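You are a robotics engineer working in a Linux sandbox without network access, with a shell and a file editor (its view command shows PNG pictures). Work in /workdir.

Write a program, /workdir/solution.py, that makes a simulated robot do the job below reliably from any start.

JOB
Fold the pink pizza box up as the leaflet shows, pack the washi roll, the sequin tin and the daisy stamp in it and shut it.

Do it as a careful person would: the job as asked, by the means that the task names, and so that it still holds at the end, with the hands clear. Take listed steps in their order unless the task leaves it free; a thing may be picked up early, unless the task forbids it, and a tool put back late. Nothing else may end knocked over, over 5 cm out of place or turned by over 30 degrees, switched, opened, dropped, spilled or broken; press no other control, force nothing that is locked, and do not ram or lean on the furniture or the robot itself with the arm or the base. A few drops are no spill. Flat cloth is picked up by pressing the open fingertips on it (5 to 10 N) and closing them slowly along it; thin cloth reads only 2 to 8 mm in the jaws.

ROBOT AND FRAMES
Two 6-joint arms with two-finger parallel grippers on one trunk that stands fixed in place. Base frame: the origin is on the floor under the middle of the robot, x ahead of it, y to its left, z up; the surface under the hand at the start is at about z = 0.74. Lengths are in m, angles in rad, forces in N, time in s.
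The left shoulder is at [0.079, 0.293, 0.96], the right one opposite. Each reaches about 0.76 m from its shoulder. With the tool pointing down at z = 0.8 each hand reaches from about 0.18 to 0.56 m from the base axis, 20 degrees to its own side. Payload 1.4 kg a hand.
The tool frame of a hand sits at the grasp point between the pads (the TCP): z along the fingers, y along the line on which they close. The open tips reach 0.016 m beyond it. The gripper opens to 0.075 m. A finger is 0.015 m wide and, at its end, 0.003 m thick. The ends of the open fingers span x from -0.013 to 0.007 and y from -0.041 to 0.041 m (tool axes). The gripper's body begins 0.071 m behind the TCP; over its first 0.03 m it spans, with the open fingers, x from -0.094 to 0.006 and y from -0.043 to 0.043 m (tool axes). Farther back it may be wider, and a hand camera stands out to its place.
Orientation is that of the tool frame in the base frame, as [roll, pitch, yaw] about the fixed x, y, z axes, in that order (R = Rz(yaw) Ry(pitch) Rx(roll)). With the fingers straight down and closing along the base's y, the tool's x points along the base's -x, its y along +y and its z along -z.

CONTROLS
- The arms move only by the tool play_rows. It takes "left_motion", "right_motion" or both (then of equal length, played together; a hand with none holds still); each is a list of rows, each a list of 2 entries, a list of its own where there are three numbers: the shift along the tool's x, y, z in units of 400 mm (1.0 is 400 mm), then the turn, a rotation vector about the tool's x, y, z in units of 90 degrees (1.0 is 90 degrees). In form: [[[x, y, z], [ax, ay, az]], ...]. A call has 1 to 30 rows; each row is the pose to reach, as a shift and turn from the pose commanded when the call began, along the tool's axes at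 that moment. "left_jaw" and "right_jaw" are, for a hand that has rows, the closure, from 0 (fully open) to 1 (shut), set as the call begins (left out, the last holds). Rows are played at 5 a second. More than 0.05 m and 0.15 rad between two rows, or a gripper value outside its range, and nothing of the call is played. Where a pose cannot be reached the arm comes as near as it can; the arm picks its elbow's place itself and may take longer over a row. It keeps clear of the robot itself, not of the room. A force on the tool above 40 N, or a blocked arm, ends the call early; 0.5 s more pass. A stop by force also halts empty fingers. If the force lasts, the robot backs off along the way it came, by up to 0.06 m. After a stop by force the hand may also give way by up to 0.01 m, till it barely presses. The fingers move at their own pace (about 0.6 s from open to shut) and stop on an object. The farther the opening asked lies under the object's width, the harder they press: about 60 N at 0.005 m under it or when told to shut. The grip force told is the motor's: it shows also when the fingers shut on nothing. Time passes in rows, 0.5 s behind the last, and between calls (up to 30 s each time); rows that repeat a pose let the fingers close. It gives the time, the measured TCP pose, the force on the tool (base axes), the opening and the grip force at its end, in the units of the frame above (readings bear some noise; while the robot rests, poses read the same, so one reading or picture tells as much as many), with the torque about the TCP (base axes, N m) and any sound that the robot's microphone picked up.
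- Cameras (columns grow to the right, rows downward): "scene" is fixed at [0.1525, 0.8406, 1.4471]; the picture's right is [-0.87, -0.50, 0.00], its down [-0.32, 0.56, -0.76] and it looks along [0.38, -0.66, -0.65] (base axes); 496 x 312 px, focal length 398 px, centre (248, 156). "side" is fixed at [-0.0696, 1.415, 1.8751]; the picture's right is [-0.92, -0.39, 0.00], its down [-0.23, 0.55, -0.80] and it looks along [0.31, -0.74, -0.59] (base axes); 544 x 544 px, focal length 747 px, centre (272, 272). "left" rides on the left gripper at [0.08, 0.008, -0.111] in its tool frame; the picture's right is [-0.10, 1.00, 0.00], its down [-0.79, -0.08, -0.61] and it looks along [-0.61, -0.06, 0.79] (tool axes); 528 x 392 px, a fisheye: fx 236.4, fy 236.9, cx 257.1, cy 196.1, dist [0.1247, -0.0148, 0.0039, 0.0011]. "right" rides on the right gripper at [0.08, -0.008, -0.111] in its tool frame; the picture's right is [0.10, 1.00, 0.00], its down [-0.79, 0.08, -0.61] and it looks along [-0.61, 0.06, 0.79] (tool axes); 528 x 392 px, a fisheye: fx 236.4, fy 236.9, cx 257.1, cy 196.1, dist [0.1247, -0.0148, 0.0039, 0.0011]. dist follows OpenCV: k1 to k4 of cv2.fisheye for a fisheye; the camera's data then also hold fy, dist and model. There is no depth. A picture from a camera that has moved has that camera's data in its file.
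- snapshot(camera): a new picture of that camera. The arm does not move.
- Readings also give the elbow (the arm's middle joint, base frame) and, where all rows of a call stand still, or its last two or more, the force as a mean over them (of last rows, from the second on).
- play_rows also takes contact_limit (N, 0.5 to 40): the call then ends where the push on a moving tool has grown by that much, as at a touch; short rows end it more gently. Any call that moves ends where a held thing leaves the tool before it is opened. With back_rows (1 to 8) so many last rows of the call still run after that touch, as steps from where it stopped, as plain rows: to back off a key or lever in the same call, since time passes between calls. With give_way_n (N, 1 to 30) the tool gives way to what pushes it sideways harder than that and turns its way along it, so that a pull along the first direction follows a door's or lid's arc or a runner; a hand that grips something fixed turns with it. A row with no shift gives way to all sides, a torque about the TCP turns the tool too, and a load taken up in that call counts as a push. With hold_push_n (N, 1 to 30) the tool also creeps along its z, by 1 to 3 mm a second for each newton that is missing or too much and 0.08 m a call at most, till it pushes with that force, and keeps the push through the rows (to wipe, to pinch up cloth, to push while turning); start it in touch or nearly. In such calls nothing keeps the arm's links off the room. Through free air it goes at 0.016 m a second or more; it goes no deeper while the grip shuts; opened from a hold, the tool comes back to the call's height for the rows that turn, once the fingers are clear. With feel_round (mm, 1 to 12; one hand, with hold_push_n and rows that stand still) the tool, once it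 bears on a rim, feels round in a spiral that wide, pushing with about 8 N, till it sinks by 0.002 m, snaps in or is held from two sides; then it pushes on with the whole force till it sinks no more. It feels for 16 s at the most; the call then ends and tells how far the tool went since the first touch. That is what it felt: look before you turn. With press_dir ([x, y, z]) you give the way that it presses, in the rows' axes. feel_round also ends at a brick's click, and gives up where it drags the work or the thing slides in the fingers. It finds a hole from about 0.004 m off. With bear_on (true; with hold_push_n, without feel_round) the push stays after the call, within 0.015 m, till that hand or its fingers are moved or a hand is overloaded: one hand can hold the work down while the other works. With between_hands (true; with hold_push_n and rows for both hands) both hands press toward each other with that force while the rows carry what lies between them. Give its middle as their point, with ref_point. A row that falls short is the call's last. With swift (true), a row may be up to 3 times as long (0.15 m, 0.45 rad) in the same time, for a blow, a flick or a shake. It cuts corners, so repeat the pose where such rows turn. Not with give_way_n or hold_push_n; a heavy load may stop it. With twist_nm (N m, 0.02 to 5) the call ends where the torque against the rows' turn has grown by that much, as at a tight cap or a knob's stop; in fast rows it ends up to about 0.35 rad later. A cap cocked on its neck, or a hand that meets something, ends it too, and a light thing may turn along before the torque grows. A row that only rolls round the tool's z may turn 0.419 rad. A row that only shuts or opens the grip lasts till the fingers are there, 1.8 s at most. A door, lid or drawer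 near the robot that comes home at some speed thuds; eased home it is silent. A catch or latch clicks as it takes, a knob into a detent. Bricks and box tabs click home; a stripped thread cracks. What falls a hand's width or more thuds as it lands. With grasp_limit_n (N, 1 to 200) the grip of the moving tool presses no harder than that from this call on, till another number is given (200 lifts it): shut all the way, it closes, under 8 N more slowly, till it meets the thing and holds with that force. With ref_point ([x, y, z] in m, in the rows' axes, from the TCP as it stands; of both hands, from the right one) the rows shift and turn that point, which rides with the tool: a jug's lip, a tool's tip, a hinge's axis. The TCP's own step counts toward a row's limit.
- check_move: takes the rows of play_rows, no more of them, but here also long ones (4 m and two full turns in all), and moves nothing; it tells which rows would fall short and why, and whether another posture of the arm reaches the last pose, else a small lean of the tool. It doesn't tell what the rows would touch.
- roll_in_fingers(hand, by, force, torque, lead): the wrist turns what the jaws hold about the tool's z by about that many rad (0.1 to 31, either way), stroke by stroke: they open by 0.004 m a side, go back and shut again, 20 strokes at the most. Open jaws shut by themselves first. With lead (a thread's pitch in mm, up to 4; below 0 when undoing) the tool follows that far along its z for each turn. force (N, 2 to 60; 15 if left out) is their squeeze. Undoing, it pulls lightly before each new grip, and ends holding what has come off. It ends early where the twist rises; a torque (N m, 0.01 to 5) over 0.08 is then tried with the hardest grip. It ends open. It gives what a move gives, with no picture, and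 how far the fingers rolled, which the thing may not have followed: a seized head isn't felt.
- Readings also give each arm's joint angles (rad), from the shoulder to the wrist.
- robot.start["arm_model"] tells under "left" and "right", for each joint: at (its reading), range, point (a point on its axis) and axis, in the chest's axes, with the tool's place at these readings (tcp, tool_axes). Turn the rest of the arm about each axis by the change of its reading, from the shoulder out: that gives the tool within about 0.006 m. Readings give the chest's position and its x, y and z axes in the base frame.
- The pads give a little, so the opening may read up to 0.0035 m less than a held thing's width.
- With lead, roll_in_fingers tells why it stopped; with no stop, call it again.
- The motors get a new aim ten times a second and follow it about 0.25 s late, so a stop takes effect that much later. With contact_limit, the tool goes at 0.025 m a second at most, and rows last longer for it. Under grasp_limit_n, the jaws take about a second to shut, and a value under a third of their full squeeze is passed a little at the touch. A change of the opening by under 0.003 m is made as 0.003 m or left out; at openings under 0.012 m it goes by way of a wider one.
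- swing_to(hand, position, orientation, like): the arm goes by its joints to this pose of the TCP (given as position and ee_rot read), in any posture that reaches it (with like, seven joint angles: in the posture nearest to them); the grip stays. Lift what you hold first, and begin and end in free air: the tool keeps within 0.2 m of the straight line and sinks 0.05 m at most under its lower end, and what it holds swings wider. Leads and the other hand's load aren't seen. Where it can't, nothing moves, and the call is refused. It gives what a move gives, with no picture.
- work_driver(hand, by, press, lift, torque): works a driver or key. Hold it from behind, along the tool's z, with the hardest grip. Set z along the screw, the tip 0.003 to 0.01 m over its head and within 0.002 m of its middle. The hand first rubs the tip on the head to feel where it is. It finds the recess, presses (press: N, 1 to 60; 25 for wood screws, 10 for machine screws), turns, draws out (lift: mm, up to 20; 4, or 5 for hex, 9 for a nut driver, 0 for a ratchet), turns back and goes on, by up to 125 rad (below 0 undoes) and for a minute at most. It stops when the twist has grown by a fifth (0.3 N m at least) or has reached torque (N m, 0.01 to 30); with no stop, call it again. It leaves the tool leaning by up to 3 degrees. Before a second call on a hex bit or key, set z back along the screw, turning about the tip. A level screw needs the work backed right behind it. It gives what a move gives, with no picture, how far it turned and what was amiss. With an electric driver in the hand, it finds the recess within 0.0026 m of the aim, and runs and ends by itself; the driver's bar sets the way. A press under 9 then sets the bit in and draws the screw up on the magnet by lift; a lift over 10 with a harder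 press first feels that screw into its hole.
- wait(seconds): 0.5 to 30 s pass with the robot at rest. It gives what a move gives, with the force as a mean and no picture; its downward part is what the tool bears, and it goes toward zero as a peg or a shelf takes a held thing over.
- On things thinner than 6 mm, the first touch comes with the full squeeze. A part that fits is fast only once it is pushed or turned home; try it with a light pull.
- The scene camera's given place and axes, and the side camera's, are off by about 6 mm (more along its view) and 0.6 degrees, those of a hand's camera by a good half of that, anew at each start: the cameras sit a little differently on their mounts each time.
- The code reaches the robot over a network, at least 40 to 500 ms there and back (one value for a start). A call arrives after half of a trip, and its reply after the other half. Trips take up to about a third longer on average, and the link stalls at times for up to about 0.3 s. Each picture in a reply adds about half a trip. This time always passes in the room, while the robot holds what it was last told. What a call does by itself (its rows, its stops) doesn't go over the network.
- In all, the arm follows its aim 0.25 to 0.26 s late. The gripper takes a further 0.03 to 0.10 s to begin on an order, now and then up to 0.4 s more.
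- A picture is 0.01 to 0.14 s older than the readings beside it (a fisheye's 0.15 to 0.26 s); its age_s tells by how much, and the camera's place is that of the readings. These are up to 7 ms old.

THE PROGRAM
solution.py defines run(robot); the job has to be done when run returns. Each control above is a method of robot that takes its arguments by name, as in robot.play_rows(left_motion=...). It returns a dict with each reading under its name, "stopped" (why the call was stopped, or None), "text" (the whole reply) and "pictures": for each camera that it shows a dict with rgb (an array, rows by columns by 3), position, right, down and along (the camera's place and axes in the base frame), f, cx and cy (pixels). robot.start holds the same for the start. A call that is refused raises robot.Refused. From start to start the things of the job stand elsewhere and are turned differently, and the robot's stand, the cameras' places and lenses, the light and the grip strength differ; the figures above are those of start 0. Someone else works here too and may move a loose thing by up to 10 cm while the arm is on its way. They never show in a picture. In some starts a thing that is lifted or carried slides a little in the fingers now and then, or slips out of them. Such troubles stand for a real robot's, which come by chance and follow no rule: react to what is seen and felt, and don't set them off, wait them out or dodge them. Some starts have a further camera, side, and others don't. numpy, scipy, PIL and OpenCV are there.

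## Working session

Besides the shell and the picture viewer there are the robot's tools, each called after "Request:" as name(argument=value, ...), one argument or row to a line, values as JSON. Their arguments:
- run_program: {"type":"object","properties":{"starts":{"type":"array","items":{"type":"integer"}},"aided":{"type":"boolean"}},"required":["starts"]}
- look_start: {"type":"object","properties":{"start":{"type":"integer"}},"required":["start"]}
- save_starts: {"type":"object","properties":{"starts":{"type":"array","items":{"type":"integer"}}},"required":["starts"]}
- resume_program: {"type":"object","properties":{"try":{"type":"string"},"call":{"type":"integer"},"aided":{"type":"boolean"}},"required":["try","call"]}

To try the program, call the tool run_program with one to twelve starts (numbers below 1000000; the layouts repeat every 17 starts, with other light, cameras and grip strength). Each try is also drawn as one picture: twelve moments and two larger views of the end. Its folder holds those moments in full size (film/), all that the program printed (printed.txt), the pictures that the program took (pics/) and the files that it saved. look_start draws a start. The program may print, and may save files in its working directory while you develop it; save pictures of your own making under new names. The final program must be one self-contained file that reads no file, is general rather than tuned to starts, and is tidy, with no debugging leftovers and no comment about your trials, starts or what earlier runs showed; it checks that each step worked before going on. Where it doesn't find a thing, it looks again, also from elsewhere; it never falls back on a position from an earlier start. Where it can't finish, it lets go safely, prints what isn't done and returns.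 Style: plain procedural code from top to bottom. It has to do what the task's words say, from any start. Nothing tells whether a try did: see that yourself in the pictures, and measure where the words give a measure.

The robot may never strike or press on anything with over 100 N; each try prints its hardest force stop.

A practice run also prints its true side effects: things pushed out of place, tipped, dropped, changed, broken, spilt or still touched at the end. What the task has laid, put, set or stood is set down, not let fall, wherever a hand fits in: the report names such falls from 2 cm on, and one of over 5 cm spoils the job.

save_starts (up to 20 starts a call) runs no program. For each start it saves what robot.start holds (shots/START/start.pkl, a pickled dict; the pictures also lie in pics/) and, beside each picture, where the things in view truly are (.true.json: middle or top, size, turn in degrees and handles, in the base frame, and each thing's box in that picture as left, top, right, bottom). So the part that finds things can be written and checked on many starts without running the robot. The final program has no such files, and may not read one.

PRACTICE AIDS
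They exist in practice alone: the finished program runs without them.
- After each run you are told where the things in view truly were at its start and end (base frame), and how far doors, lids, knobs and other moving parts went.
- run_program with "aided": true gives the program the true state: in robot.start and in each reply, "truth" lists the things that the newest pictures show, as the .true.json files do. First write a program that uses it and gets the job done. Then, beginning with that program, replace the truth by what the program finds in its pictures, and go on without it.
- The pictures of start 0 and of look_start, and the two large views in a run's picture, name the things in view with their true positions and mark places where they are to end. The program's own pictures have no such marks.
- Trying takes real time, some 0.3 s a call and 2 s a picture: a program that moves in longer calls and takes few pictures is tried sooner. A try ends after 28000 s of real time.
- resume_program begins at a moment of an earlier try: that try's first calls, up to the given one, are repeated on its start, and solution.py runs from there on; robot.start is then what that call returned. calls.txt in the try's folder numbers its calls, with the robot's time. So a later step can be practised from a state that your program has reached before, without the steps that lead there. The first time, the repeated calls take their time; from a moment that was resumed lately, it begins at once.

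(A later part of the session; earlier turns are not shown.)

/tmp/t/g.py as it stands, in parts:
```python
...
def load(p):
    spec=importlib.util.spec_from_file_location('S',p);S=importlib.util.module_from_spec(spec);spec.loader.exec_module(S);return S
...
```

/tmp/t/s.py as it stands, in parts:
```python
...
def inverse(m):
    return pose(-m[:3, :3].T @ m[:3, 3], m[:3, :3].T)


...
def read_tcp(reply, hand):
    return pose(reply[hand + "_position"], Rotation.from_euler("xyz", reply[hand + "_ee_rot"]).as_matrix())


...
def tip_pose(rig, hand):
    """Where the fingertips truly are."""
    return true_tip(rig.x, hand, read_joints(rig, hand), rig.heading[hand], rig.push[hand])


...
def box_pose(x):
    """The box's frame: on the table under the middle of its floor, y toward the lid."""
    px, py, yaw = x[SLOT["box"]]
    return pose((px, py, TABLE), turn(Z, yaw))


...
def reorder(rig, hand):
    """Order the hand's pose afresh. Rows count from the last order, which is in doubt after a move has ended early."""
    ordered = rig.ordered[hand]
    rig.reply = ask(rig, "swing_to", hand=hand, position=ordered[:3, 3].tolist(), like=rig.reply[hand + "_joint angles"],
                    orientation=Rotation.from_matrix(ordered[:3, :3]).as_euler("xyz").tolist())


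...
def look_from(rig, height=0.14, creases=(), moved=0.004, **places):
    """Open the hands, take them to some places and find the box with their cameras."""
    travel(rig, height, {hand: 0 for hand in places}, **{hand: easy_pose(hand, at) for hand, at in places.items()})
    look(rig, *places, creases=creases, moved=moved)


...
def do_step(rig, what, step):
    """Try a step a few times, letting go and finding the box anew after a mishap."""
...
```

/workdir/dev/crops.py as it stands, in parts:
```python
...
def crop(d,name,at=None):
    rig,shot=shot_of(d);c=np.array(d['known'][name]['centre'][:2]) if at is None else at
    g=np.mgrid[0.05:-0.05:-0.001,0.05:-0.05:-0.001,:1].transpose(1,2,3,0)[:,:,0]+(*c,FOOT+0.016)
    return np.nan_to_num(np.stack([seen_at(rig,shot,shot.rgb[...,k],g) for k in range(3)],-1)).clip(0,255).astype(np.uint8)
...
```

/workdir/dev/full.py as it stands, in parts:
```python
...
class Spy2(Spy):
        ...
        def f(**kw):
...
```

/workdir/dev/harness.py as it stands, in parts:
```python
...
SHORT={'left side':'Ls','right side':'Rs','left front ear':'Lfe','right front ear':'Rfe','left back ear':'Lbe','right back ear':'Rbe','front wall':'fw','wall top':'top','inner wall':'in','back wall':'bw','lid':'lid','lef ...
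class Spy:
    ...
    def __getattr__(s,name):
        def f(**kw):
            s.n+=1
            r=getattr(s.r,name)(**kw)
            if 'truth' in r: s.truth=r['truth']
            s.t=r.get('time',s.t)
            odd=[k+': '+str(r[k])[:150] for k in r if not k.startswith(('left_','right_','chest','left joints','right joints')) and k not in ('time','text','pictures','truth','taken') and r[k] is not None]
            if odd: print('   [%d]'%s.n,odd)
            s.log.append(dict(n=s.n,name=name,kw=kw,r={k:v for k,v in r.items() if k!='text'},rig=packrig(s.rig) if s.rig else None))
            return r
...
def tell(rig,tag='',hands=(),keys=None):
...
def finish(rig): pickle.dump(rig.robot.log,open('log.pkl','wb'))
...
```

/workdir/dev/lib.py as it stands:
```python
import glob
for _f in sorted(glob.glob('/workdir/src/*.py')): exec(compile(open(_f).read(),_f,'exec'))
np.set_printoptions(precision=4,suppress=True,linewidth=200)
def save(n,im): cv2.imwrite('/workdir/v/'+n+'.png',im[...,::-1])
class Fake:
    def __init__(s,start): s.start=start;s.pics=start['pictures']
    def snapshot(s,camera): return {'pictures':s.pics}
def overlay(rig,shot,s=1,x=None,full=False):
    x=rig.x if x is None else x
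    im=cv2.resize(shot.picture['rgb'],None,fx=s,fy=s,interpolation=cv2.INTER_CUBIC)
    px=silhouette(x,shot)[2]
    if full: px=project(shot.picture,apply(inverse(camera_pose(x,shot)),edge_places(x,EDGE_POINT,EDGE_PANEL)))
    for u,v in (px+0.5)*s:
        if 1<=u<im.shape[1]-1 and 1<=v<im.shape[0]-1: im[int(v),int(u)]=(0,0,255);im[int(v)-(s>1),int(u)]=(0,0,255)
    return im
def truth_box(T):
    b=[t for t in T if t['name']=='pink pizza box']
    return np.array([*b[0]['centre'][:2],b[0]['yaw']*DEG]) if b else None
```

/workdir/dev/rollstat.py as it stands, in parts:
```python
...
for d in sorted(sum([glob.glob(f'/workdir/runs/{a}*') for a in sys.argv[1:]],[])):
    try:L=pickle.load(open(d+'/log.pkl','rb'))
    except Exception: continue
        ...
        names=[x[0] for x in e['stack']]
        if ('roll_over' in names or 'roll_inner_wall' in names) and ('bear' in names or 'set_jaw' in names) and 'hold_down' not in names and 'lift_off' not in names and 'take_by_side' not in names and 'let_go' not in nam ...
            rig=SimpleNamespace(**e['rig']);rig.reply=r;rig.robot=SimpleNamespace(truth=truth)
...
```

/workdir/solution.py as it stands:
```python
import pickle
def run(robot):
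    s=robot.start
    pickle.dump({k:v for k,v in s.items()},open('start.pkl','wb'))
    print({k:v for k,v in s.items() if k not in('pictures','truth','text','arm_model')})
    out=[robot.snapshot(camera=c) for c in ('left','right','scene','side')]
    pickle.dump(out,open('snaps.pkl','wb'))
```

```bash
cd /workdir && python3 - <<'E'
from PIL import Image,ImageDraw
names=['337_right','375_right','387_right','426_right','459_right','498_right','336_left','386_left','425_left']
W,H=528,392
im=Image.new('RGB',(W*3,H*3))
for k,n in enumerate(names):
    p=Image.open(f'runs/104_start83/pics/{n}.png').convert('RGB')
    p=(p.crop((228,20,528,243)) if 'right' in n else p.crop((0,0,300,223))).resize((W,H),Image.BICUBIC)
    ImageDraw.Draw(p).text((5,5),n,fill='yellow');im.paste(p,(k%3*W,k//3*H))
im.save('v/m.png')
E
ls runs/104_start83/film; cat src/62_look.py
```

```text
00_0s.png
01_59s.png
02_91s.png
03_145s.png
04_199s.png
05_324s.png
06_454s.png
07_672s.png
08_760s.png
09_890s.png
10_1052s.png
11_1262s.png
# ---------------------------------------------------------------- looking

CELL = 0.004
MOST_BENT = 92


def holds_front(rig):
    """Whether the right hand pinches the finished front wall."""
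    return rig.jaw["right"] == 1 and 0.005 < rig.reply["right_finger_gap"] < 0.012


def face_points(x):
    """Points spread evenly over all panels, in the box's frame."""
    panels = panel_poses(dict(zip(HINGES, x[HINGE_SLOTS])))
    grid = np.mgrid[-120:121:12, -163:281:12, :1].reshape(3, -1).T * MM
    points = []
    for name, outline in OUTLINES.items():
        contour = outline[:, :2].astype(np.float32)
        points += [apply(panels[name], p) for p in grid if cv2.pointPolygonTest(contour, tuple(p[:2]), False) >= 0]
    return np.array(points)


def box_votes(x, shot, places):
    """For places in the room: 1 where the picture shows pink there, -1 where it shows wood, else 0."""
    seen = apply(inverse(camera_pose(x, shot)), places)
    return np.nan_to_num(sample(shot.votes, project(shot.picture, seen))) * (seen[..., 2] > 0.02)


def search_box(rig, shots, reach, swing):
    """Try all places within a reach and a turn of the believed one, and take the one that is most pink."""
    here, points = rig.x[SLOT["box"]].copy(), face_points(rig.x)
    half, margin = int(reach / CELL), int(0.33 / CELL)
    steps = np.arange(-half - margin, half + margin + 1) * CELL
    grid = np.stack(np.meshgrid(here[0] + steps, here[1] + steps, [TABLE], indexing="ij"), -1)[:, :, 0]
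    levels = np.round(points[:, 2] / 0.008).astype(int)
    maps = {level: sum(box_votes(rig.x, shot, grid + Z * level * 0.008) for shot in shots).astype(np.float32)
            for level in set(levels)}
    best = (-np.inf, here)
    for yaw in here[2] + np.arange(-swing, swing + 1e-6, 2.5 * DEG):
        cells = np.round(points @ turn(Z, yaw).T / CELL).astype(int) + margin
        total = sum(maps[level][i:i + 2 * half + 1, j:j + 2 * half + 1] for level, (i, j, _) in zip(levels, cells))
        i, j = np.unravel_index(total.argmax(), total.shape)
        if total[i, j] > best[0]:
            best = (total[i, j], [here[0] + (i - half) * CELL, here[1] + (j - half) * CELL, yaw])
    if best[0] > 0.2 * len(points):
        forget(rig, "box", [0.008, 0.008, 0.05], best[1])


def covered(x, shots):
    """The pink pixels less the wooden ones that the box would cover in the pictures."""
    places, total = edge_places(x, EDGE_POINT, EDGE_PANEL), 0
    for shot in shots:
        pixels = np.clip(project(shot.picture, apply(inverse(camera_pose(x, shot)), places)), -2000, 2000)
        mask = np.zeros(shot.votes.shape, np.uint8)
        for number in range(len(PANELS)):
            cv2.fillPoly(mask, [np.round(pixels[EDGE_PANEL == number]).astype(np.int32)], 1)
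        total += shot.votes[mask > 0].sum()
    return total


def search_crease(rig, shots, hinge):
    """Try a crease at all angles. True if one far from the believed angle explains the pictures better."""
    believed = crease(rig, hinge)
    best = max(range(0, MOST_BENT + 1, 4), key=lambda angle: covered(bent(rig, {hinge: angle}), shots) - 5 * abs(angle - believed))
    if abs(best - believed) > 8:
        forget(rig, hinge, 4 * DEG, best * DEG)
    return abs(best - believed) > 8


def fit_all(rig, shots, creases, search=None):
    """Fit the box in pictures, with some creases in doubt, perhaps after a search (its reach and turn).

    Where a step has named shapes that the box may have taken, the best is kept. Nothing is learnt unless it fits well."""
    guesses = []
    for shape in rig.shapes or [{}]:
        guess = SimpleNamespace(x=rig.x.copy(), cov=rig.cov.copy())
        for hinge, angle in shape.items():
            forget(guess, hinge, (1.5 if angle == 90 else 6) * DEG, angle * DEG)
        if search:
            search_box(guess, shots, *search)
        guesses.append(guess)
    guesses = sorted(guesses, key=lambda guess: covered(guess.x, shots))[-3:]
    for guess in guesses:
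        guess.shares = [fit_box(guess, shot) for shot in shots]
        if any([search_crease(guess, shots, hinge) for hinge in creases]):
            guess.shares = [fit_box(guess, shot) for shot in shots]
    best = max(guesses, key=lambda guess: sum(guess.shares))
    if max(best.shares) < (0.36 if holds_front(rig) else 0.5):
        return False
    rig.x, rig.cov, rig.shapes = best.x, best.cov, []
    rig.x[HINGE_SLOTS] = np.clip(rig.x[HINGE_SLOTS], -3 * DEG, MOST_BENT * DEG)
    return True


def look(rig, *cameras, creases=(), moved=0.004):
    """Find the box in new pictures: where it is believed to be or, failing that, round about."""
    loosen(rig, "box", np.array([1, 1, 6]) * moved)
    for hinge in creases:
        loosen(rig, hinge, 4 * DEG)
    shots = [take(rig, camera) for camera in cameras]
    if moved < 0.02 and fit_all(rig, shots, creases):
        return
    shots += [take(rig, camera) for camera in rig.fixed_cameras if camera not in cameras]
    if not fit_all(rig, shots, creases, (0.14, 0.8)):
        raise Trouble("the box wasn't where it was looked for")


def look_from(rig, height=0.14, creases=(), moved=0.004, **places):
    """Open the hands, take them to some places and find the box with their cameras."""
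    travel(rig, height, {hand: 0 for hand in places}, **{hand: easy_pose(hand, at) for hand, at in places.items()})
    look(rig, *places, creases=creases, moved=moved)


def find_box(rig, creases=()):
    """Search the whole table for the box, with the hands out of the way and then from other places."""
    forget(rig, "floor", 0.1 * DEG, 0)
    for left, right in (((0.3, 0.45, 0.95), (0.3, -0.2, 0.95)), ((0.3, 0.3, 1.02), (0.3, -0.05, 1.02))):
        travel(rig, 0.21, {"left": 0, "right": 0}, left=easy_pose("left", left, 0), right=easy_pose("right", right, 0))
        shots = [take(rig, camera) for camera in (*rig.fixed_cameras, *HANDS)]
        rig.x[SLOT["box"]] = 0.42, 0.18, 0
        if fit_all(rig, shots, creases, (0.3, np.pi)):
            return True
    raise Trouble("the box is nowhere to be seen")


def learn_arms(rig):
    """Show each hand's camera the box from several postures, which tells that arm's errors."""
    for hand in ("right", "left"):
        for tilt, roll, height in ((20, 0, 0.16), (30, -60, 0.10), (35, 50, 0.08), (25, 0, 0.07)):
            middle = box_pose(rig.x)[:3, 3]
            out = middle - arm_base(hand)
            spot = middle - unit(out * [1, 1, 0]) * max(0.06, np.hypot(out[0], out[1]) - 0.52)
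            spot[0] = max(spot[0], 0.3)
            travel(rig, 0.07, **{hand: easy_pose(hand, spot + Z * height, tilt, roll)})
            if height > 0.15:
                fit_fingertips(rig, take(rig, hand))
            look(rig, hand, moved=0)
        travel(rig, **{hand: parked(hand)})
    return True
```

View /workdir/v/m.png

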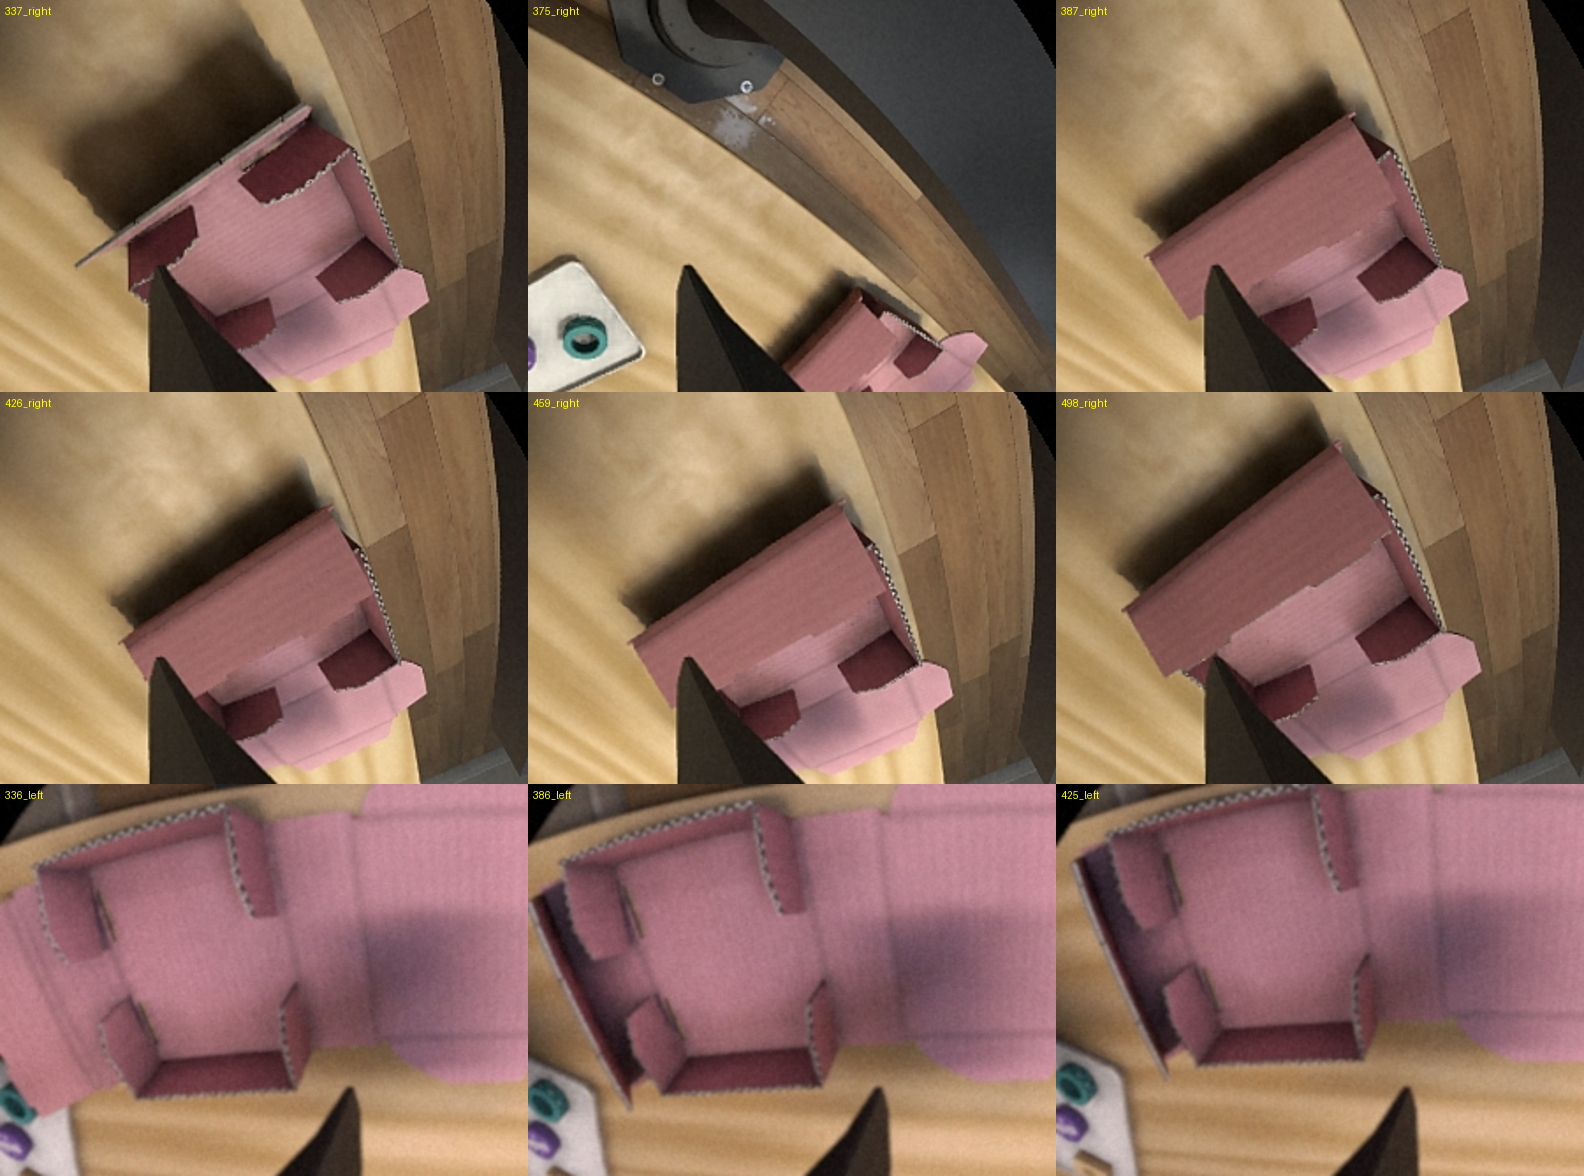

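Request:
resume_program(
  try="104_start83",
  call=301,
  aided=true,
)

```text
start 83: the program ran to its end; ended at 845 s after 4 calls; force stops 1, the hardest at 40 N; side effects: swap box inner is still touched; swap box back is still touched; picture: runs/107_start83/film.png
truly, at the start (base frame, m): pink pizza box middle [0.452, 0.18, 0.741], turned -19.0 degrees; washi roll middle [0.454, -0.085, 0.752], turned -117.0 degrees; pink pizza box inside top [0.453, 0.181, 0.743], turned -19.0 degrees; sequin tin middle [0.507, -0.139, 0.752], turned -105.0 degrees; daisy stamp middle [0.58, -0.155, 0.753], turned -125.0 degrees; pink pizza box left front ear middle [0.326, 0.123, 0.741], turned to -0.0 degrees (shut 90.0, open 0.0); pink pizza box inner wall middle [0.404, 0.04, 0.741], turned to 0.0 degrees (shut 90.0, open 0.0); pink pizza box left side middle [0.357, 0.213, 0.741], turned to -0.0 degrees (shut 90.0, open 0.0); pink pizza box wall top middle [0.413, 0.066, 0.741], turned to -0.0 degrees (shut 90.0, open 0.0); goods tray middle [0.512, -0.129, 0.746], turned -117.0 degrees; pink pizza box front wall middle [0.422, 0.092, 0.741], turned to -0.0 degrees (shut 90.0, open 0.0); pink pizza box left back ear middle [0.388, 0.3, 0.741], turned to 0.0 degrees (shut 90.0, open 0.0); pink pizza box right front ear middle [0.516, 0.057, 0.741], turned to -0.0 degrees (shut 90.0, open 0.0); pink pizza box back wall middle [0.483, 0.268, 0.741], turned to -0.0 degrees (shut 90.0, open 0.0); pink pizza box right side middle [0.547, 0.146, 0.741], turned to -0.0 degrees (shut 90.0, open 0.0); pink pizza box left lid wing middle [0.428, 0.383, 0.741], turned to 0.0 degrees (shut 90.0, open 0.0)
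truly, at the end (base frame, m): pink pizza box middle [0.338, 0.168, 0.741], turned 4.0 degrees; washi roll middle [0.454, -0.085, 0.752], turned -117.0 degrees; pink pizza box inside top [0.338, 0.17, 0.743], turned 4.0 degrees; sequin tin middle [0.507, -0.139, 0.752], turned -105.0 degrees; daisy stamp middle [0.58, -0.155, 0.753], turned -125.0 degrees; pink pizza box wall top middle [0.342, 0.104, 0.79], turned to 86.7 degrees (shut 90.0, open 0.0); pink pizza box back wall middle [0.332, 0.261, 0.741], turned to -0.0 degrees (shut 90.0, open 0.0); pink pizza box inner wall middle [0.34, 0.13, 0.784], turned to 14.9 degrees (shut 90.0, open 0.0); pink pizza box front wall middle [0.342, 0.1, 0.766], turned to 91.1 degrees (shut 90.0, open 0.0); pink pizza box left front ear middle [0.294, 0.108, 0.765], turned to 106.4 degrees (shut 90.0, open 0.0); pink pizza box right back ear middle [0.382, 0.239, 0.765], turned to 86.4 degrees (shut 90.0, open 0.0); pink pizza box left back ear middle [0.285, 0.232, 0.765], turned to 87.3 degrees (shut 90.0, open 0.0); pink pizza box right front ear middle [0.389, 0.114, 0.765], turned to 106.4 degrees (shut 90.0, open 0.0); pink pizza box lid middle [0.326, 0.349, 0.742], turned to 0.4 degrees (shut 90.0, open 0.0); pink pizza box left side middle [0.262, 0.163, 0.766], turned to 91.6 degrees (shut 90.0, open 0.0); pink pizza box right side middle [0.413, 0.173, 0.766], turned to 91.6 degrees (shut 90.0, open 0.0)
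truly, parts that move: pink pizza box left front ear turns from 90 (shut) to 0 (open) degrees: -0 at the start, -0 to 110.8 on the way, 106.4 at the end; pink pizza box inner wall turns from 90 (shut) to 0 (open) degrees: 0 at the start, 0 to 14.9 on the way, 14.9 at the end; pink pizza box left side turns from 90 (shut) to 0 (open) degrees: -0 at the start, -0 to 91.6 on the way, 91.6 at the end; pink pizza box wall top turns from 90 (shut) to 0 (open) degrees: -0 at the start, -0 to 86.7 on the way, 86.7 at the end; pink pizza box front wall turns from 90 (shut) to 0 (open) degrees: -0 at the start, -0 to 92.8 on the way, 91.1 at the end; pink pizza box left back ear turns from 90 (shut) to 0 (open) degrees: 0 at the start, 0 to 87.5 on the way, 87.3 at the end; pink pizza box right front ear turns from 90 (shut) to 0 (open) degrees: -0 at the start, -0 to 118.7 on the way, 106.4 at the end; pink pizza box back wall turns from 90 (shut) to 0 (open) degrees: -0 at the start, -0.7 to 1.8 on the way, -0 at the end
{'stopped': None, 'time': 842.6, 'left_position': [0.3309, 0.2739, 0.7585], 'left_ee_rot': [-2.944, -0.007, 3.021], 'left_wrist_force': [-1.4, 1.8, 23.9], 'left_wrist_torque': [0.02, -0.07, -0.01], 'left_finger_gap': 0.0, 'left_gripper_force': 40.5, 'left_joint angles': [-0.002, 0.545, 0.0, 2.122, 0.506, 1.377, -0.126], 'left_elbow': [0.2168, 0.2998, 1.1859], 'right_position': [0.3408, 0.0983, 0.8007], 'right_ee_rot': [-3.113, 0.299, -3.088], 'right_wrist_force': [-2.6, -3.6, 13.1], 'right_wrist_torque': [0.37, 0.03, -0.06], 'right_finger_gap': 0.0461, 'right_gripper_force': 0.1, 'right_joint angles': [0.974, 0.937, 0.0, 1.157, 0.885, 1.824, 0.902], 'right_elbow': [0.1912, -0.108, 1.1159], "right joints allow a turn about the tool's z of": [1.047, -2.967], 'chest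 position': [-0.0005, -0.0001, 0.9601], 'chest axes': [[1.0, 0.0, 0.0005], [0.0, 1.0, 0.0002], [-0.0005, -0.0002, 1.0]], 'stops so far': '1, the hardest at 40 N'}
```

```bash
cd /workdir/dev && cat rollstat.py | head -40; python3 - <<'E'
from lib import *
import pickle,glob,os
from harness import SHORT
for d in sorted(glob.glob('/workdir/runs/09[3-9]*')+glob.glob('/workdir/runs/10*')):
    if not os.path.exists(d+'/log.pkl'): continue
    try: L=pickle.load(open(d+'/log.pkl','rb'))
    except Exception as x: continue
    out=[]
    for e in L:
        st=[s[0] for s in e.get('stack',[])]
        if 'roll_over' in st and st[st.index('roll_over')+1] in('follow','go') and 'truth' in e['r']:
            a={SHORT[t['name'][15:]]:t['now'] for t in e['r']['truth'] if 'now' in t}
            g=lambda k:'%3.0f'%a[k] if k in a else '  ?'
            out.append(f"{g('fw')}{g('top')}{g('in')} e{g('Lfe')}{g('Rfe')}")
    if out: print(d[-11:],'|'.join(out[1:7]))
E
```

```text
import sys,glob,pickle; sys.path.insert(0,'/workdir/dev')
from harness import *
for d in sorted(sum([glob.glob(f'/workdir/runs/{a}*') for a in sys.argv[1:]],[])):
    try:L=pickle.load(open(d+'/log.pkl','rb'))
    except Exception: continue
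    s='';truth=[]
    for e in L:
        r=e['r'];truth=r.get('truth',truth)
        names=[x[0] for x in e['stack']]
        if ('roll_over' in names or 'roll_inner_wall' in names) and ('bear' in names or 'set_jaw' in names) and 'hold_down' not in names and 'lift_off' not in names and 'take_by_side' not in names and 'let_go' not in names and 'right_position' in r:
            rig=SimpleNamespace(**e['rig']);rig.reply=r;rig.robot=SimpleNamespace(truth=truth)
            h='right' if 'right_motion' in e['kw'] else 'left'
            a=angles(rig)
            s+=f" {h[0]}{-rig.push[h][2]:.0f}N:z{(tip_pose(rig,h)[2,3]-TABLE)*1e3:.0f},t{a.get('top',0):.0f}"+(f",g{r[h+'_gripper_force']:.0f}" if 'set_jaw' in names else '')+('*' if r.get('heard') else '')+('STOP' if r.get('stopped') else '')
    if s: print(d.split('/')[-1],s)
096_start34  90  3  2 e 90 90| 91 23 12 e101101| 91 63 12 e102102| 91 64 22 e102101| 91 98 31 e 93 93| 90 98 58 e 91 91
096_start35  89  3  2 e 90 90| 91 22 12 e 98 98| 91 60 12 e 98 98| 87 91 17 e 90 90| 88 97 26 e 90 90| 89 98 61 e 90 90
096_start36  90  3  2 e 90 90| 91 24 12 e 99100| 91 62 12 e100100| 91 64 27 e 99100| 89 97 43 e 90 90| 89 98 61 e 90 90
096_start37  88  3  2 e 89 89| 92 20 12 e101107| 92 56 12 e101107| 92 63 21 e103104| 91 64 29 e103103| 89 97 61 e 90 90
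096_start38  88  3  2 e 89 89| 91 24 12 e 98 99| 91 60 12 e 98 99| 91 72 22 e 98 98| 88 97 25 e 90 90| 89 98 61 e 90 90
096_start39  88  3  2 e 89 89| 91 20 12 e 99 98| 91 58 12 e 99 99| 91 74 21 e 97 97| 88 97 25 e 90 90| 89 98 61 e 90 90
096_start40  89  3  2 e 89 90| 92 22 12 e101112| 92 58 12 e104112| 92 62 18 e105108| 91 63 26 e105105| 91 66 30 e105105
096_start41  88  3  2 e 89 89| 91 24 12 e100100| 91 59 12 e100100| 91 63 27 e100100| 90 97 46 e 91 91| 89 98 60 e 90 90
096_start42  90  3  2 e 90 90| 91 24 12 e 98 97| 91 62 12 e 98 97| 91 84 13 e 97 97| 90 98 25 e 92 92| 90 98 60 e 90 90
096_start43  89  3  2 e 89 89| 91 22 12 e 96 97| 91 62 12 e 97 98| 91 82 14 e 98 98| 90 98 22 e 92 92| 90 98 58 e 90 91
096_start44  87  2  2 e 89 89| 91 20 12 e101100| 91 62 12 e101101| 91 71 21 e100100| 91 98 30 e 93 93| 90 98 58 e 91 91
096_start45  88  2  2 e 89 89| 92 20 12 e104102| 92 61 12 e105103| 92 64 17 e104103| 91 69 24 e104103| 90 98 59 e 92 92
097_start42  90  3  2 e 90 90| 91 23 12 e100101| 91 60 12 e100101| 91 72 22 e 99 99| 89 98 27 e 91 91| 89 98 61 e 90 90
098_start46  87  2  2 e 89 89| 91 19 12 e 99 99| 91 57 12 e100 99| 91 75 21 e 97 97| 88 97 24 e 90 90| 89 98 61 e 90 90
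098_start47  90  3  2 e 90 90| 91 23 12 e101100| 91 60 12 e101100| 91 64 21 e101100| 89 98 24 e 91 91| 89 98 60 e 90 90
098_start48  87  2  2 e 89 89| 91 20 12 e 99 99| 91 59 12 e 99 99| 91 70 23 e 98 98| 88 98 27 e 90 90| 89 97 62 e 90 90
098_start49  88  3  2 e 89 89| 91 22 12 e100 99| 91 62 12 e100 99| 91 64 27 e 99 98| 90 98 42 e 92 92| 90 98 59 e 90 90
098_start50  89  3  2 e 90 90| 91 22 12 e 99101| 91 60 12 e 99101| 91 65 26 e 99 99| 90 97 40 e 91 91| 89 98 60 e 90 90
098_start51  89  2  2 e 90 90| 91 25 12 e101 99| 91 63 12 e101100| 91 64 26 e100 99| 89 98 39 e 91 91| 89 97 62 e 90 90
098_start52  88  3  2 e 89 89| 91 22 12 e 98 98| 91 60 12 e 98 98| 86 94 12 e 89 89| 88 97 24 e 90 90| 89 97 62 e 90 90
098_start53  88  3  2 e 89 89| 91 22 12 e100100| 91 60 12 e100100| 91 68 24 e 99 99| 88 97 30 e 90 90| 89 97 62 e 90 90
098_start54  90  3  2 e 90 90| 92 22 12 e100106| 92 56 12 e101107| 91 64 19 e103103| 89 98 31 e 92 92| 89 98 60 e 90 90
098_start55  89  3  2 e 89 89| 91 22 12 e 99 99| 91 58 12 e 99 99| 91 70 23 e 98 98| 88 97 26 e 90 90| 89 98 61 e 90 90
098_start56  89  2  2 e 89 89| 91 23 12 e101101| 91 62 12 e101101| 91 64 22 e101101| 90 98 27 e 92 92| 90 98 60 e 90 90
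098_start57  89  3  2 e 90 90| 91 23 12 e100 99| 91 60 12 e100 99| 91 66 26 e 99 99| 89 97 39 e 90 90| 89 98 61 e 90 90
105_start80  88  2  2 e 89 89| 92 21 12 e101105| 92 59 12 e102106| 91 65 18 e103104| 89 98 30 e 92 92| 89 98 60 e 90 90
105_start82  88  3  2 e 89 89| 91 22 12 e 97 97| 91 60 12 e 97 97| 89 94 12 e 92 92| 88 98 27 e 90 90| 89 97 62 e 90 90
105_start83  88  3  2 e 89 89| 91 22 12 e 98 97| 91 59 12 e 98 97| 87 92 14 e 90 90| 88 97 27 e 90 90| 89 98 61 e 90 90
```

```bash
cd /workdir && cat dev/lib.py && cat > dev/rolltest.py <<'E'
from full import *
def test(robot,dy,dz=0,src=('105_start83',261),whole=False,cont=False):
    L=pickle.load(open(f'/workdir/runs/{src[0]}/log.pkl','rb'))
    d=[e for e in L if e['n']==src[1]-1][0]['rig']
    spy=Spy2(robot);rig=SimpleNamespace(robot=spy,**d);spy.rig=rig
    s=robot.snapshot(camera='left') if 0 else None
    rig.reply=robot.wait(seconds=0.5)
    for h in HANDS:
        rig.ordered[h]=read_tcp(rig.reply,h);reorder(rig,h);rig.aim[h]=tip_pose(rig,h);rig.push[h]=NO_PUSH
    look_from(rig,moved=0.005,left=(0.36,0.34,0.89),right=(0.39,-0.02,0.89))
    tell(rig,'start')
    rig.x[SLOT['box'][:2]]+=dy*MM*box_pose(rig.x)[:2,1]
    rig.x[SLOT['right','base'][2]]-=dz*MM
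    _f=lib.follow
    def follow(rig,*a,**k):
        try:_f(rig,*a,**k)
        finally:
            st=[f.function for f in inspect.stack()[1:5]]
            if ('roll_over' in st[:2] or st[1]=='roll_inner_wall' and st[0]=='go' or 'seat_tabs' in st[:2] and st[0]=='bear'): tell(rig,st[0][:4],['right'],['fw','top','in','Lfe','Rfe'])
    lib.follow=follow
    lib.TRIES=3 if whole else 1
    try:
        if not whole: lib.press_home=lambda rig:None
        print('OK' if lib.do_step(rig,*lib.STEPS[9]) else 'FAILED');tell(rig,'end')
    finally: finish(rig)
E
cat > dev/rt.sh <<'E'
printf "import sys; sys.path.insert(0,'/workdir/dev')\nfrom rolltest import test\ndef run(robot):\n    test(robot,$1)\n" > /workdir/solution.py
E
sh dev/rt.sh "3"
```

```text
import glob
for _f in sorted(glob.glob('/workdir/src/*.py')): exec(compile(open(_f).read(),_f,'exec'))
np.set_printoptions(precision=4,suppress=True,linewidth=200)
def save(n,im): cv2.imwrite('/workdir/v/'+n+'.png',im[...,::-1])
class Fake:
    def __init__(s,start): s.start=start;s.pics=start['pictures']
    def snapshot(s,camera): return {'pictures':s.pics}
def overlay(rig,shot,s=1,x=None,full=False):
    x=rig.x if x is None else x
    im=cv2.resize(shot.picture['rgb'],None,fx=s,fy=s,interpolation=cv2.INTER_CUBIC)
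    px=silhouette(x,shot)[2]
    if full: px=project(shot.picture,apply(inverse(camera_pose(x,shot)),edge_places(x,EDGE_POINT,EDGE_PANEL)))
    for u,v in (px+0.5)*s:
        if 1<=u<im.shape[1]-1 and 1<=v<im.shape[0]-1: im[int(v),int(u)]=(0,0,255);im[int(v)-(s>1),int(u)]=(0,0,255)
    return im
def truth_box(T):
    b=[t for t in T if t['name']=='pink pizza box']
    return np.array([*b[0]['centre'][:2],b[0]['yaw']*DEG]) if b else None
```

Request:
resume_program(
  try="104_start83",
  call=290,
  aided=true,
)

```text
start 83: the program ran to its end; ended at 913 s after 47 calls; force stops 1, the hardest at 40 N; side effects: none; picture: runs/108_start83/film.png
truly, at the start (base frame, m): pink pizza box middle [0.452, 0.18, 0.741], turned -19.0 degrees; washi roll middle [0.454, -0.085, 0.752], turned -117.0 degrees; pink pizza box inside top [0.453, 0.181, 0.743], turned -19.0 degrees; sequin tin middle [0.507, -0.139, 0.752], turned -105.0 degrees; daisy stamp middle [0.58, -0.155, 0.753], turned -125.0 degrees; pink pizza box left front ear middle [0.326, 0.123, 0.741], turned to -0.0 degrees (shut 90.0, open 0.0); pink pizza box inner wall middle [0.404, 0.04, 0.741], turned to 0.0 degrees (shut 90.0, open 0.0); pink pizza box left side middle [0.357, 0.213, 0.741], turned to -0.0 degrees (shut 90.0, open 0.0); pink pizza box wall top middle [0.413, 0.066, 0.741], turned to -0.0 degrees (shut 90.0, open 0.0); goods tray middle [0.512, -0.129, 0.746], turned -117.0 degrees; pink pizza box front wall middle [0.422, 0.092, 0.741], turned to -0.0 degrees (shut 90.0, open 0.0); pink pizza box left back ear middle [0.388, 0.3, 0.741], turned to 0.0 degrees (shut 90.0, open 0.0); pink pizza box right front ear middle [0.516, 0.057, 0.741], turned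 to -0.0 degrees (shut 90.0, open 0.0); pink pizza box back wall middle [0.483, 0.268, 0.741], turned to -0.0 degrees (shut 90.0, open 0.0); pink pizza box right side middle [0.547, 0.146, 0.741], turned to -0.0 degrees (shut 90.0, open 0.0); pink pizza box left lid wing middle [0.428, 0.383, 0.741], turned to 0.0 degrees (shut 90.0, open 0.0)
truly, at the end (base frame, m): pink pizza box middle [0.333, 0.182, 0.742], turned 4.0 degrees; washi roll middle [0.454, -0.085, 0.752], turned -117.0 degrees; pink pizza box inside top [0.333, 0.184, 0.743], turned 4.0 degrees; sequin tin middle [0.507, -0.139, 0.752], turned -105.0 degrees; daisy stamp middle [0.58, -0.155, 0.753], turned -125.0 degrees; pink pizza box inner wall middle [0.339, 0.097, 0.808], turned to 3.0 degrees (shut 90.0, open 0.0); pink pizza box wall top middle [0.339, 0.086, 0.783], turned to 57.1 degrees (shut 90.0, open 0.0); pink pizza box right back ear middle [0.38, 0.253, 0.768], turned to 86.0 degrees (shut 90.0, open 0.0); pink pizza box lid middle [0.321, 0.363, 0.741], turned to 0.0 degrees (shut 90.0, open 0.0); pink pizza box right lid wing middle [0.411, 0.372, 0.742], turned to 0.3 degrees (shut 90.0, open 0.0); pink pizza box back wall middle [0.327, 0.275, 0.742], turned to -0.0 degrees (shut 90.0, open 0.0); pink pizza box left back ear middle [0.277, 0.246, 0.768], turned to 86.8 degrees (shut 90.0, open 0.0); pink pizza box front wall middle [0.338, 0.099, 0.761], turned to 53.4 degrees (shut 90.0, open 0.0); pink pizza box right front ear middle [0.387, 0.119, 0.768], turned to 87.8 degrees (shut 90.0, open 0.0); pink pizza box lid flap middle [0.316, 0.446, 0.742], turned to 0.2 degrees (shut 90.0, open 0.0); pink pizza box left lid wing middle [0.231, 0.36, 0.742], turned to 0.6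 degrees (shut 90.0, open 0.0)
truly, parts that move: pink pizza box left front ear turns from 90 (shut) to 0 (open) degrees: -0 at the start, -0 to 112.3 on the way, 88.2 at the end; pink pizza box inner wall turns from 90 (shut) to 0 (open) degrees: 0 at the start, 0 to 14.2 on the way, 3 at the end; pink pizza box left side turns from 90 (shut) to 0 (open) degrees: -0 at the start, -0 to 91.6 on the way, 85.2 at the end; pink pizza box wall top turns from 90 (shut) to 0 (open) degrees: -0 at the start, -0 to 97.6 on the way, 57.1 at the end; pink pizza box front wall turns from 90 (shut) to 0 (open) degrees: -0 at the start, -0 to 93.2 on the way, 53.4 at the end; pink pizza box left back ear turns from 90 (shut) to 0 (open) degrees: 0 at the start, 0 to 87.5 on the way, 86.8 at the end; pink pizza box right front ear turns from 90 (shut) to 0 (open) degrees: -0 at the start, -0 to 121.7 on the way, 87.8 at the end; pink pizza box back wall turns from 90 (shut) to 0 (open) degrees: -0 at the start, -0.7 to 2.4 on the way, -0 at the end
 err -1.2,-12.2,0.4 F [-3 -6  9]
   [15] ['stops so far: 1, the hardest at 40 N']
[15 846s] roll Lfe=112 Rfe=114 fw=92 top=70 in=14 box 338,168,4 est+10+2-0 |r at -1,-64,56.5 err -1.1,-12.9,11.6 F [-3 -4 13]
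   [16] ['stops so far: 1, the hardest at 40 N']
[16 848s] roll Lfe=110 Rfe=110 fw=91 top=85 in=14 box 338,168,4 est+10+2-0 |r at 1,-66,49.7 err 0.9,-5.8,24.6 F [-3 -2 14]
   [17] ['stops so far: 1, the hardest at 40 N']
[17 850s] go Lfe=106 Rfe=108 fw=90 top=87 in=14 box 338,168,4 est+10+2-0 |r at -1,-60,48.3 err -1.2,-4.0,27.3 F [-6 -9 10]
   [18] ['stops so far: 1, the hardest at 40 N']
   [19] ['stops so far: 1, the hardest at 40 N']
   [20] ['stops so far: 1, the hardest at 40 N']
   [21] ['stops so far: 1, the hardest at 40 N']
   [22] ['stops so far: 1, the hardest at 40 N']
   [23] ['stops so far: 1, the hardest at 40 N']
   [24] ['stops so far: 1, the hardest at 40 N']
[24 866s] bear Lfe=98 Rfe=99 fw=90 top=84 in=3 box 343,192,5 est+5-22-1 |r at 9,-44,53.6 err 8.6,11.6,32.6 F [-2 -4 10]
   [25] ['stops so far: 1, the hardest at 40 N']
   [26] ['stops so far: 1, the hardest at 40 N']
   [27] ['stops so far: 1, the hardest at 40 N']
   [28] ['stops so far: 1, the hardest at 40 N']
   [29] ['stops so far: 1, the hardest at 40 N']
[29 877s] bear Lfe=96 Rfe=97 fw=91 top=91 in=5 box 344,194,5 est+4-24-1 |r at 10,-41,52.2 err 9.9,15.0,31.2 F [-1 -2 12]
   [30] ['stops so far: 1, the hardest at 40 N']
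   [31] ['stops so far: 1, the hardest at 40 N']
   [32] ['stops so far: 1, the hardest at 40 N']
   [33] ['stops so far: 1, the hardest at 40 N']
   [34] ['stops so far: 1, the hardest at 40 N']
[34 888s] bear Lfe=92 Rfe=92 fw=91 top=97 in=5 box 344,195,5 est+4-25-1 |r at 12,-40,51.5 err 11.6,15.8,30.5 F [-1 -2 11]
   [35] ['stops so far: 1, the hardest at 40 N']
   [36] ['stops so far: 1, the hardest at 40 N']
   [37] ['stops so far: 1, the hardest at 40 N']
   [38] ['stops so far: 1, the hardest at 40 N']
   [39] ['stops so far: 1, the hardest at 40 N']
[39 899s] bear Lfe=90 Rfe=90 fw=88 top=97 in=6 box 343,196,5 est+5-26-1 |r at 11,-40,51.5 err 11.3,15.5,30.5 F [-3 -4 10]
   [40] ['stops so far: 1, the hardest at 40 N']
   [41] ['stops so far: 1, the hardest at 40 N']
   [42] ['stops so far: 1, the hardest at 40 N']
   [43] ['stops so far: 1, the hardest at 40 N']
   [44] ['stops so far: 1, the hardest at 40 N']
Tried to roll the inner wall over, but it didn't hold.
FAILED
[46 911s] end Rfe=88 Lbe=87 Rbe=86 fw=53 top=57 in=3 box 333,182,4 est+10-0-0
```

```bash
cd /workdir && grep -v "stops so far" runs/108_start83/printed.txt | head -14; sed -i "s/k not in ('time','text','pictures','truth','taken')/k not in ('time','text','pictures','truth','taken','stops so far')/" dev/full.py; cd dev; python3 - <<'E'
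from harness import *
import pickle,glob,os
for d in sorted(glob.glob('/workdir/runs/09[68]*')+glob.glob('/workdir/runs/105*')):
    L=pickle.load(open(d+'/log.pkl','rb'));out=[]
    for i,e in enumerate(L):
        st=[s[0] for s in e.get('stack',[])]
        if 'roll_over' in st and st[st.index('roll_over')+1] in('follow','go') and 'truth' in e['r']:
            rig=SimpleNamespace(**e['rig']);rig.reply=e['r']
            B=inverse(box_pose(rig.x));p=(B@tip_pose(rig,'right'))[:3,3]*1e3;er=p-(B@rig.aim['right'])[:3,3]*1e3
            out.append('%4.0f%3.0f'%(er[1],er[2]))
    print(d[-11:],'|'.join(out[:7]))
E
sed -n 1,78p ../src/40_box.py
```

```text
[5 815s] start Rfe=88 Lbe=87 Rbe=86 fw=50 top=1 in=1 box 338,168,4 est+11-1-0
[9 830s] trav Lfe=88 fw=50 top=1 in=1 box 338,168,4 est+10+2-0 |r at 0,-180,53.7 err 0.0,-1.9,-2.4 F [0 1 3]
[10 832s] go Lfe=88 Rfe=88 fw=53 top=1 in=1 box 338,168,4 est+10+2-0 |r at -2,-149,52.4 err -1.7,-0.9,-3.7 F [-3 -3  2]
[11 835s] roll Lfe=90 Rfe=90 fw=90 top=2 in=2 box 338,168,4 tilt 2 est+10+2-0 |r at -1,-94,77.7 err -1.4,-2.5,-2.5 F [-4 -4  2]
[12 838s] roll Lfe=104 Rfe=122 fw=93 top=25 in=12 box 338,168,4 tilt 1 est+10+2-0 |r at -2,-77,70.0 err -1.6,-4.6,-7.6 F [-4 -8  2]
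[13 840s] roll Lfe=109 Rfe=122 fw=93 top=56 in=12 box 338,168,4 est+10+2-0 |r at -2,-66,58.1 err -1.7,-8.7,-7.6 F [-3 -7  6]
[14 843s] roll Lfe=112 Rfe=113 fw=92 top=66 in=13 box 338,168,4 est+10+2-0 |r at -1,-64,56.7 err -1.2,-12.2,0.4 F [-3 -6  9]
[15 846s] roll Lfe=112 Rfe=114 fw=92 top=70 in=14 box 338,168,4 est+10+2-0 |r at -1,-64,56.5 err -1.1,-12.9,11.6 F [-3 -4 13]
[16 848s] roll Lfe=110 Rfe=110 fw=91 top=85 in=14 box 338,168,4 est+10+2-0 |r at 1,-66,49.7 err 0.9,-5.8,24.6 F [-3 -2 14]
[17 850s] go Lfe=106 Rfe=108 fw=90 top=87 in=14 box 338,168,4 est+10+2-0 |r at -1,-60,48.3 err -1.2,-4.0,27.3 F [-6 -9 10]
[24 866s] bear Lfe=98 Rfe=99 fw=90 top=84 in=3 box 343,192,5 est+5-22-1 |r at 9,-44,53.6 err 8.6,11.6,32.6 F [-2 -4 10]
[29 877s] bear Lfe=96 Rfe=97 fw=91 top=91 in=5 box 344,194,5 est+4-24-1 |r at 10,-41,52.2 err 9.9,15.0,31.2 F [-1 -2 12]
[34 888s] bear Lfe=92 Rfe=92 fw=91 top=97 in=5 box 344,195,5 est+4-25-1 |r at 12,-40,51.5 err 11.6,15.8,30.5 F [-1 -2 11]
[39 899s] bear Lfe=90 Rfe=90 fw=88 top=97 in=6 box 343,196,5 est+5-26-1 |r at 11,-40,51.5 err 11.3,15.5,30.5 F [-3 -4 10]
096_start34   -0 -3|  -0 -2|  -5 -6|  -7 -9| -10 -1| -16 -8| -12 -5
096_start35   -3 -3|  -1 -2|  -4 -6|  -4 -8| -10-12| -13 -7| -12 -5
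096_start36   -2 -2|  -0 -2|  -3 -5|  -4 -9|  -8 -3| -17-11| -12 -6
096_start37   -0 -1|  -1 -1|  -3 -4|  -3 -6|  -6 -1|  -7  8| -13 -3
096_start38   -2 -0|  -1 -1|  -2 -5|  -3 -9|  -7 -6| -13 -6| -13 -5
096_start39   -2 -2|  -2 -1|  -5 -5|  -4 -8|  -7 -7| -13 -7| -12 -6
096_start40   -3 -3|  -1 -2|  -4 -6|  -7 -8| -10  0| -10  9|  -3 27
096_start41   -1 -2|  -2 -2|  -2 -5|  -4 -7|  -7 -3| -17-14| -12 -6
096_start42   -2 -2|  -2 -2|  -5 -7|  -6 -9|  -9 -9| -14 -7| -12 -6
096_start43   -1 -2|  -2 -3|  -5 -6|  -5 -9|  -8 -8| -13 -6| -11 -6
096_start44   -1 -3|  -3 -3|  -6 -7|  -6-10| -10 -5| -15 -8| -10 -8
096_start45   -2 -4|  -3 -2|  -7 -6|  -7 -9| -10 -0| -11  8| -11 -5
098_start46   -2 -3|  -2 -1|  -5 -5|  -4 -7|  -6 -8| -12 -5| -11 -6
098_start47   -1 -3|  -2 -2|  -6 -7|  -7 -9|  -9 -3| -14 -7| -13 -5
098_start48   -1 -3|  -2 -3|  -4 -6|  -5 -9|  -7 -6| -13 -7| -11 -8
098_start49   -2 -3|  -2 -3|  -4 -6|  -5 -9|  -8 -3| -17-11| -11 -5
098_start50   -1 -2|  -2 -2|  -4 -6|  -4 -9|  -8 -4| -16-12| -12 -5
098_start51   -2 -3|  -1 -2|  -4 -7|  -6 -9|  -9 -3| -18 -9| -13 -6
098_start52   -2 -2|  -2 -1|  -4 -6|  -4 -8| -10-12| -12 -6| -12 -5
098_start53   -2 -2|  -1 -2|  -4 -5|  -4 -8|  -7 -5| -14 -8| -12 -6
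098_start54   -1 -1|   0 -1|  -2 -5|  -4 -6|  -7 -1| -14 -9| -12 -6
098_start55   -1 -2|  -1 -2|  -3 -5|  -4 -7|  -6 -6| -13 -8| -14 -5
098_start56   -3 -3|  -2 -2|  -5 -6|  -6 -9|  -9 -2| -14 -7| -12 -6
098_start57   -2 -1|  -2 -2|  -3 -5|  -5 -8|  -7 -4| -16-11| -12 -6
105_start80   -1 -2|  -2 -3|  -5 -7|  -5 -8|  -7 -1| -14 -8| -11 -6
105_start82   -2 -4|  -1 -3|  -4 -7|  -4 -9|  -9-13| -14 -7| -12 -7
105_start83   -3 -3|  -2 -1|  -3 -4|  -3 -7|  -9-12| -13 -7| -13 -5
# ---------------------------------------------------------------- the box
# Panels of the flat blank in mm: parent, a point of the crease, the crease's axis, the outline.

BOARD = 0.0028


def both_sides(name, parent, pivot, axis, outline):
    mirrored = [(-x, y) for x, y in outline[::-1]]
    parents = [side + " " + parent if parent == "side" else parent for side in ("right", "left")]
    return {"right " + name: (parents[0], pivot, axis, outline),
            "left " + name: (parents[1], (-pivot[0], pivot[1]), (axis[0], -axis[1]), mirrored)}


def symmetric(half):
    return half + [(-x, y) for x, y in half[::-1]]


PANELS = {
    "floor": ("table", (0, -70.6), (1, 0), symmetric([(76.5, -69.2), (76.5, 69.2)])),
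    **both_sides("side", "floor", (76.5, 0), (0, -1), [(76.5, -65.8), (124.8, -65.8), (124.8, 65.8), (76.5, 65.8)]),
    **both_sides("front ear", "side", (0, -65.8), (-1, 0),
                 [(79.5, -65.8), (79.5, -124.5), (113, -124.5), (123, -105.5), (123, -65.8)]),
    **both_sides("back ear", "side", (0, 65.8), (1, 0),
                 [(79.5, 65.8), (123, 65.8), (123, 101), (113, 120.5), (79.5, 120.5)]),
    "front wall": ("floor", (0, -69.2), (-1, 0), symmetric([(77.7, -117.1), (77.7, -69.2)])),
    "wall top": ("front wall", (0, -117.1), (-1, 0), symmetric([(74.4, -123.8), (74.4, -117.1)])),
    "inner wall": ("wall top", (0, -123.8), (-1, 0), symmetric([(72, -169.3), (74.4, -123.8)])),
    "back wall": ("floor", (0, 69.2), (1, 0), symmetric([(76.5, 69.2), (76.5, 117)])),
    "lid": ("back wall", (0, 117), (1, 0), symmetric([(72.3, 117), (72.3, 245.8)])),
    **both_sides("wing", "lid", (71.7, 0), (0, -1),
                 [(72.3, 123), (84, 129.5), (94, 139.5), (104, 152.5), (112.5, 168), (112.5, 222.5), (72.3, 238)]),
    "flap": ("lid", (0, 245.8), (1, 0), symmetric([(68.5, 245.8), (56.5, 284.5)]))}
OUTLINES = {name: np.array([(x, y, 0) for x, y in panel[3]]) * MM for name, panel in PANELS.items()}


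def panel_poses(angles):
    """For crease angles (rad, by name): where each panel's flat outline stands in the box's frame."""
    poses = {}
    for name, (parent, pivot, axis, _) in PANELS.items():
        at, rot = np.array([*pivot, 0]) * MM, turn((*axis, 0), angles[name])
        poses[name] = poses.get(parent, pose((0, 0, BOARD / 2))) @ pose(at - rot @ at, rot)
    return poses


def placed_panels(x):
    frame = box_pose(x)
    return {name: frame @ m for name, m in panel_poses(dict(zip(HINGES, x[HINGE_SLOTS]))).items()}


def edge_samples():
    """Points along the panels' outlines: panel, place, direction along the edge."""
    samples = []
    for number, outline in enumerate(OUTLINES.values()):
        for a, b in zip(outline, np.roll(outline, -1, 0)):
            length = np.linalg.norm(b - a)
            count = int((length - 0.004) / 0.004)
            for s in np.linspace(0.002, length - 0.002, count + 2)[1:-1] if length > 0.009 else ():
                samples.append((number, a + (b - a) * s / length, (b - a) / length))
    return [np.array(column) for column in zip(*samples)]


EDGE_PANEL, EDGE_POINT, EDGE_ALONG = edge_samples()


def first_hit(panels, origin, directions):
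    """For rays from one point: distance to the nearest panel (inf for none) and that panel's number."""
    nearest, which = np.full(len(directions), np.inf), np.full(len(directions), -1)
    for number, (name, outline) in enumerate(OUTLINES.items()):
        back = inverse(panels[name])
        start, ways = apply(back, origin), directions @ back[:3, :3].T
        sides = np.roll(outline, -1, 0) - outline
        outward = np.c_[sides[:, 1], -sides[:, 0]] / np.linalg.norm(sides, axis=1)[:, None]
        for face in (-BOARD / 2, 0, BOARD / 2):
            far = (face - start[2]) / (ways[:, 2] + 1e-12)
            spots = start[:2] + far[:, None] * ways[:, :2]
            inside = (spots @ outward.T - (outline[:, :2] * outward).sum(1) < 0).all(1) & (far > 0) & (far < nearest)
            nearest[inside], which[inside] = far[inside], number
    return nearest, which
```

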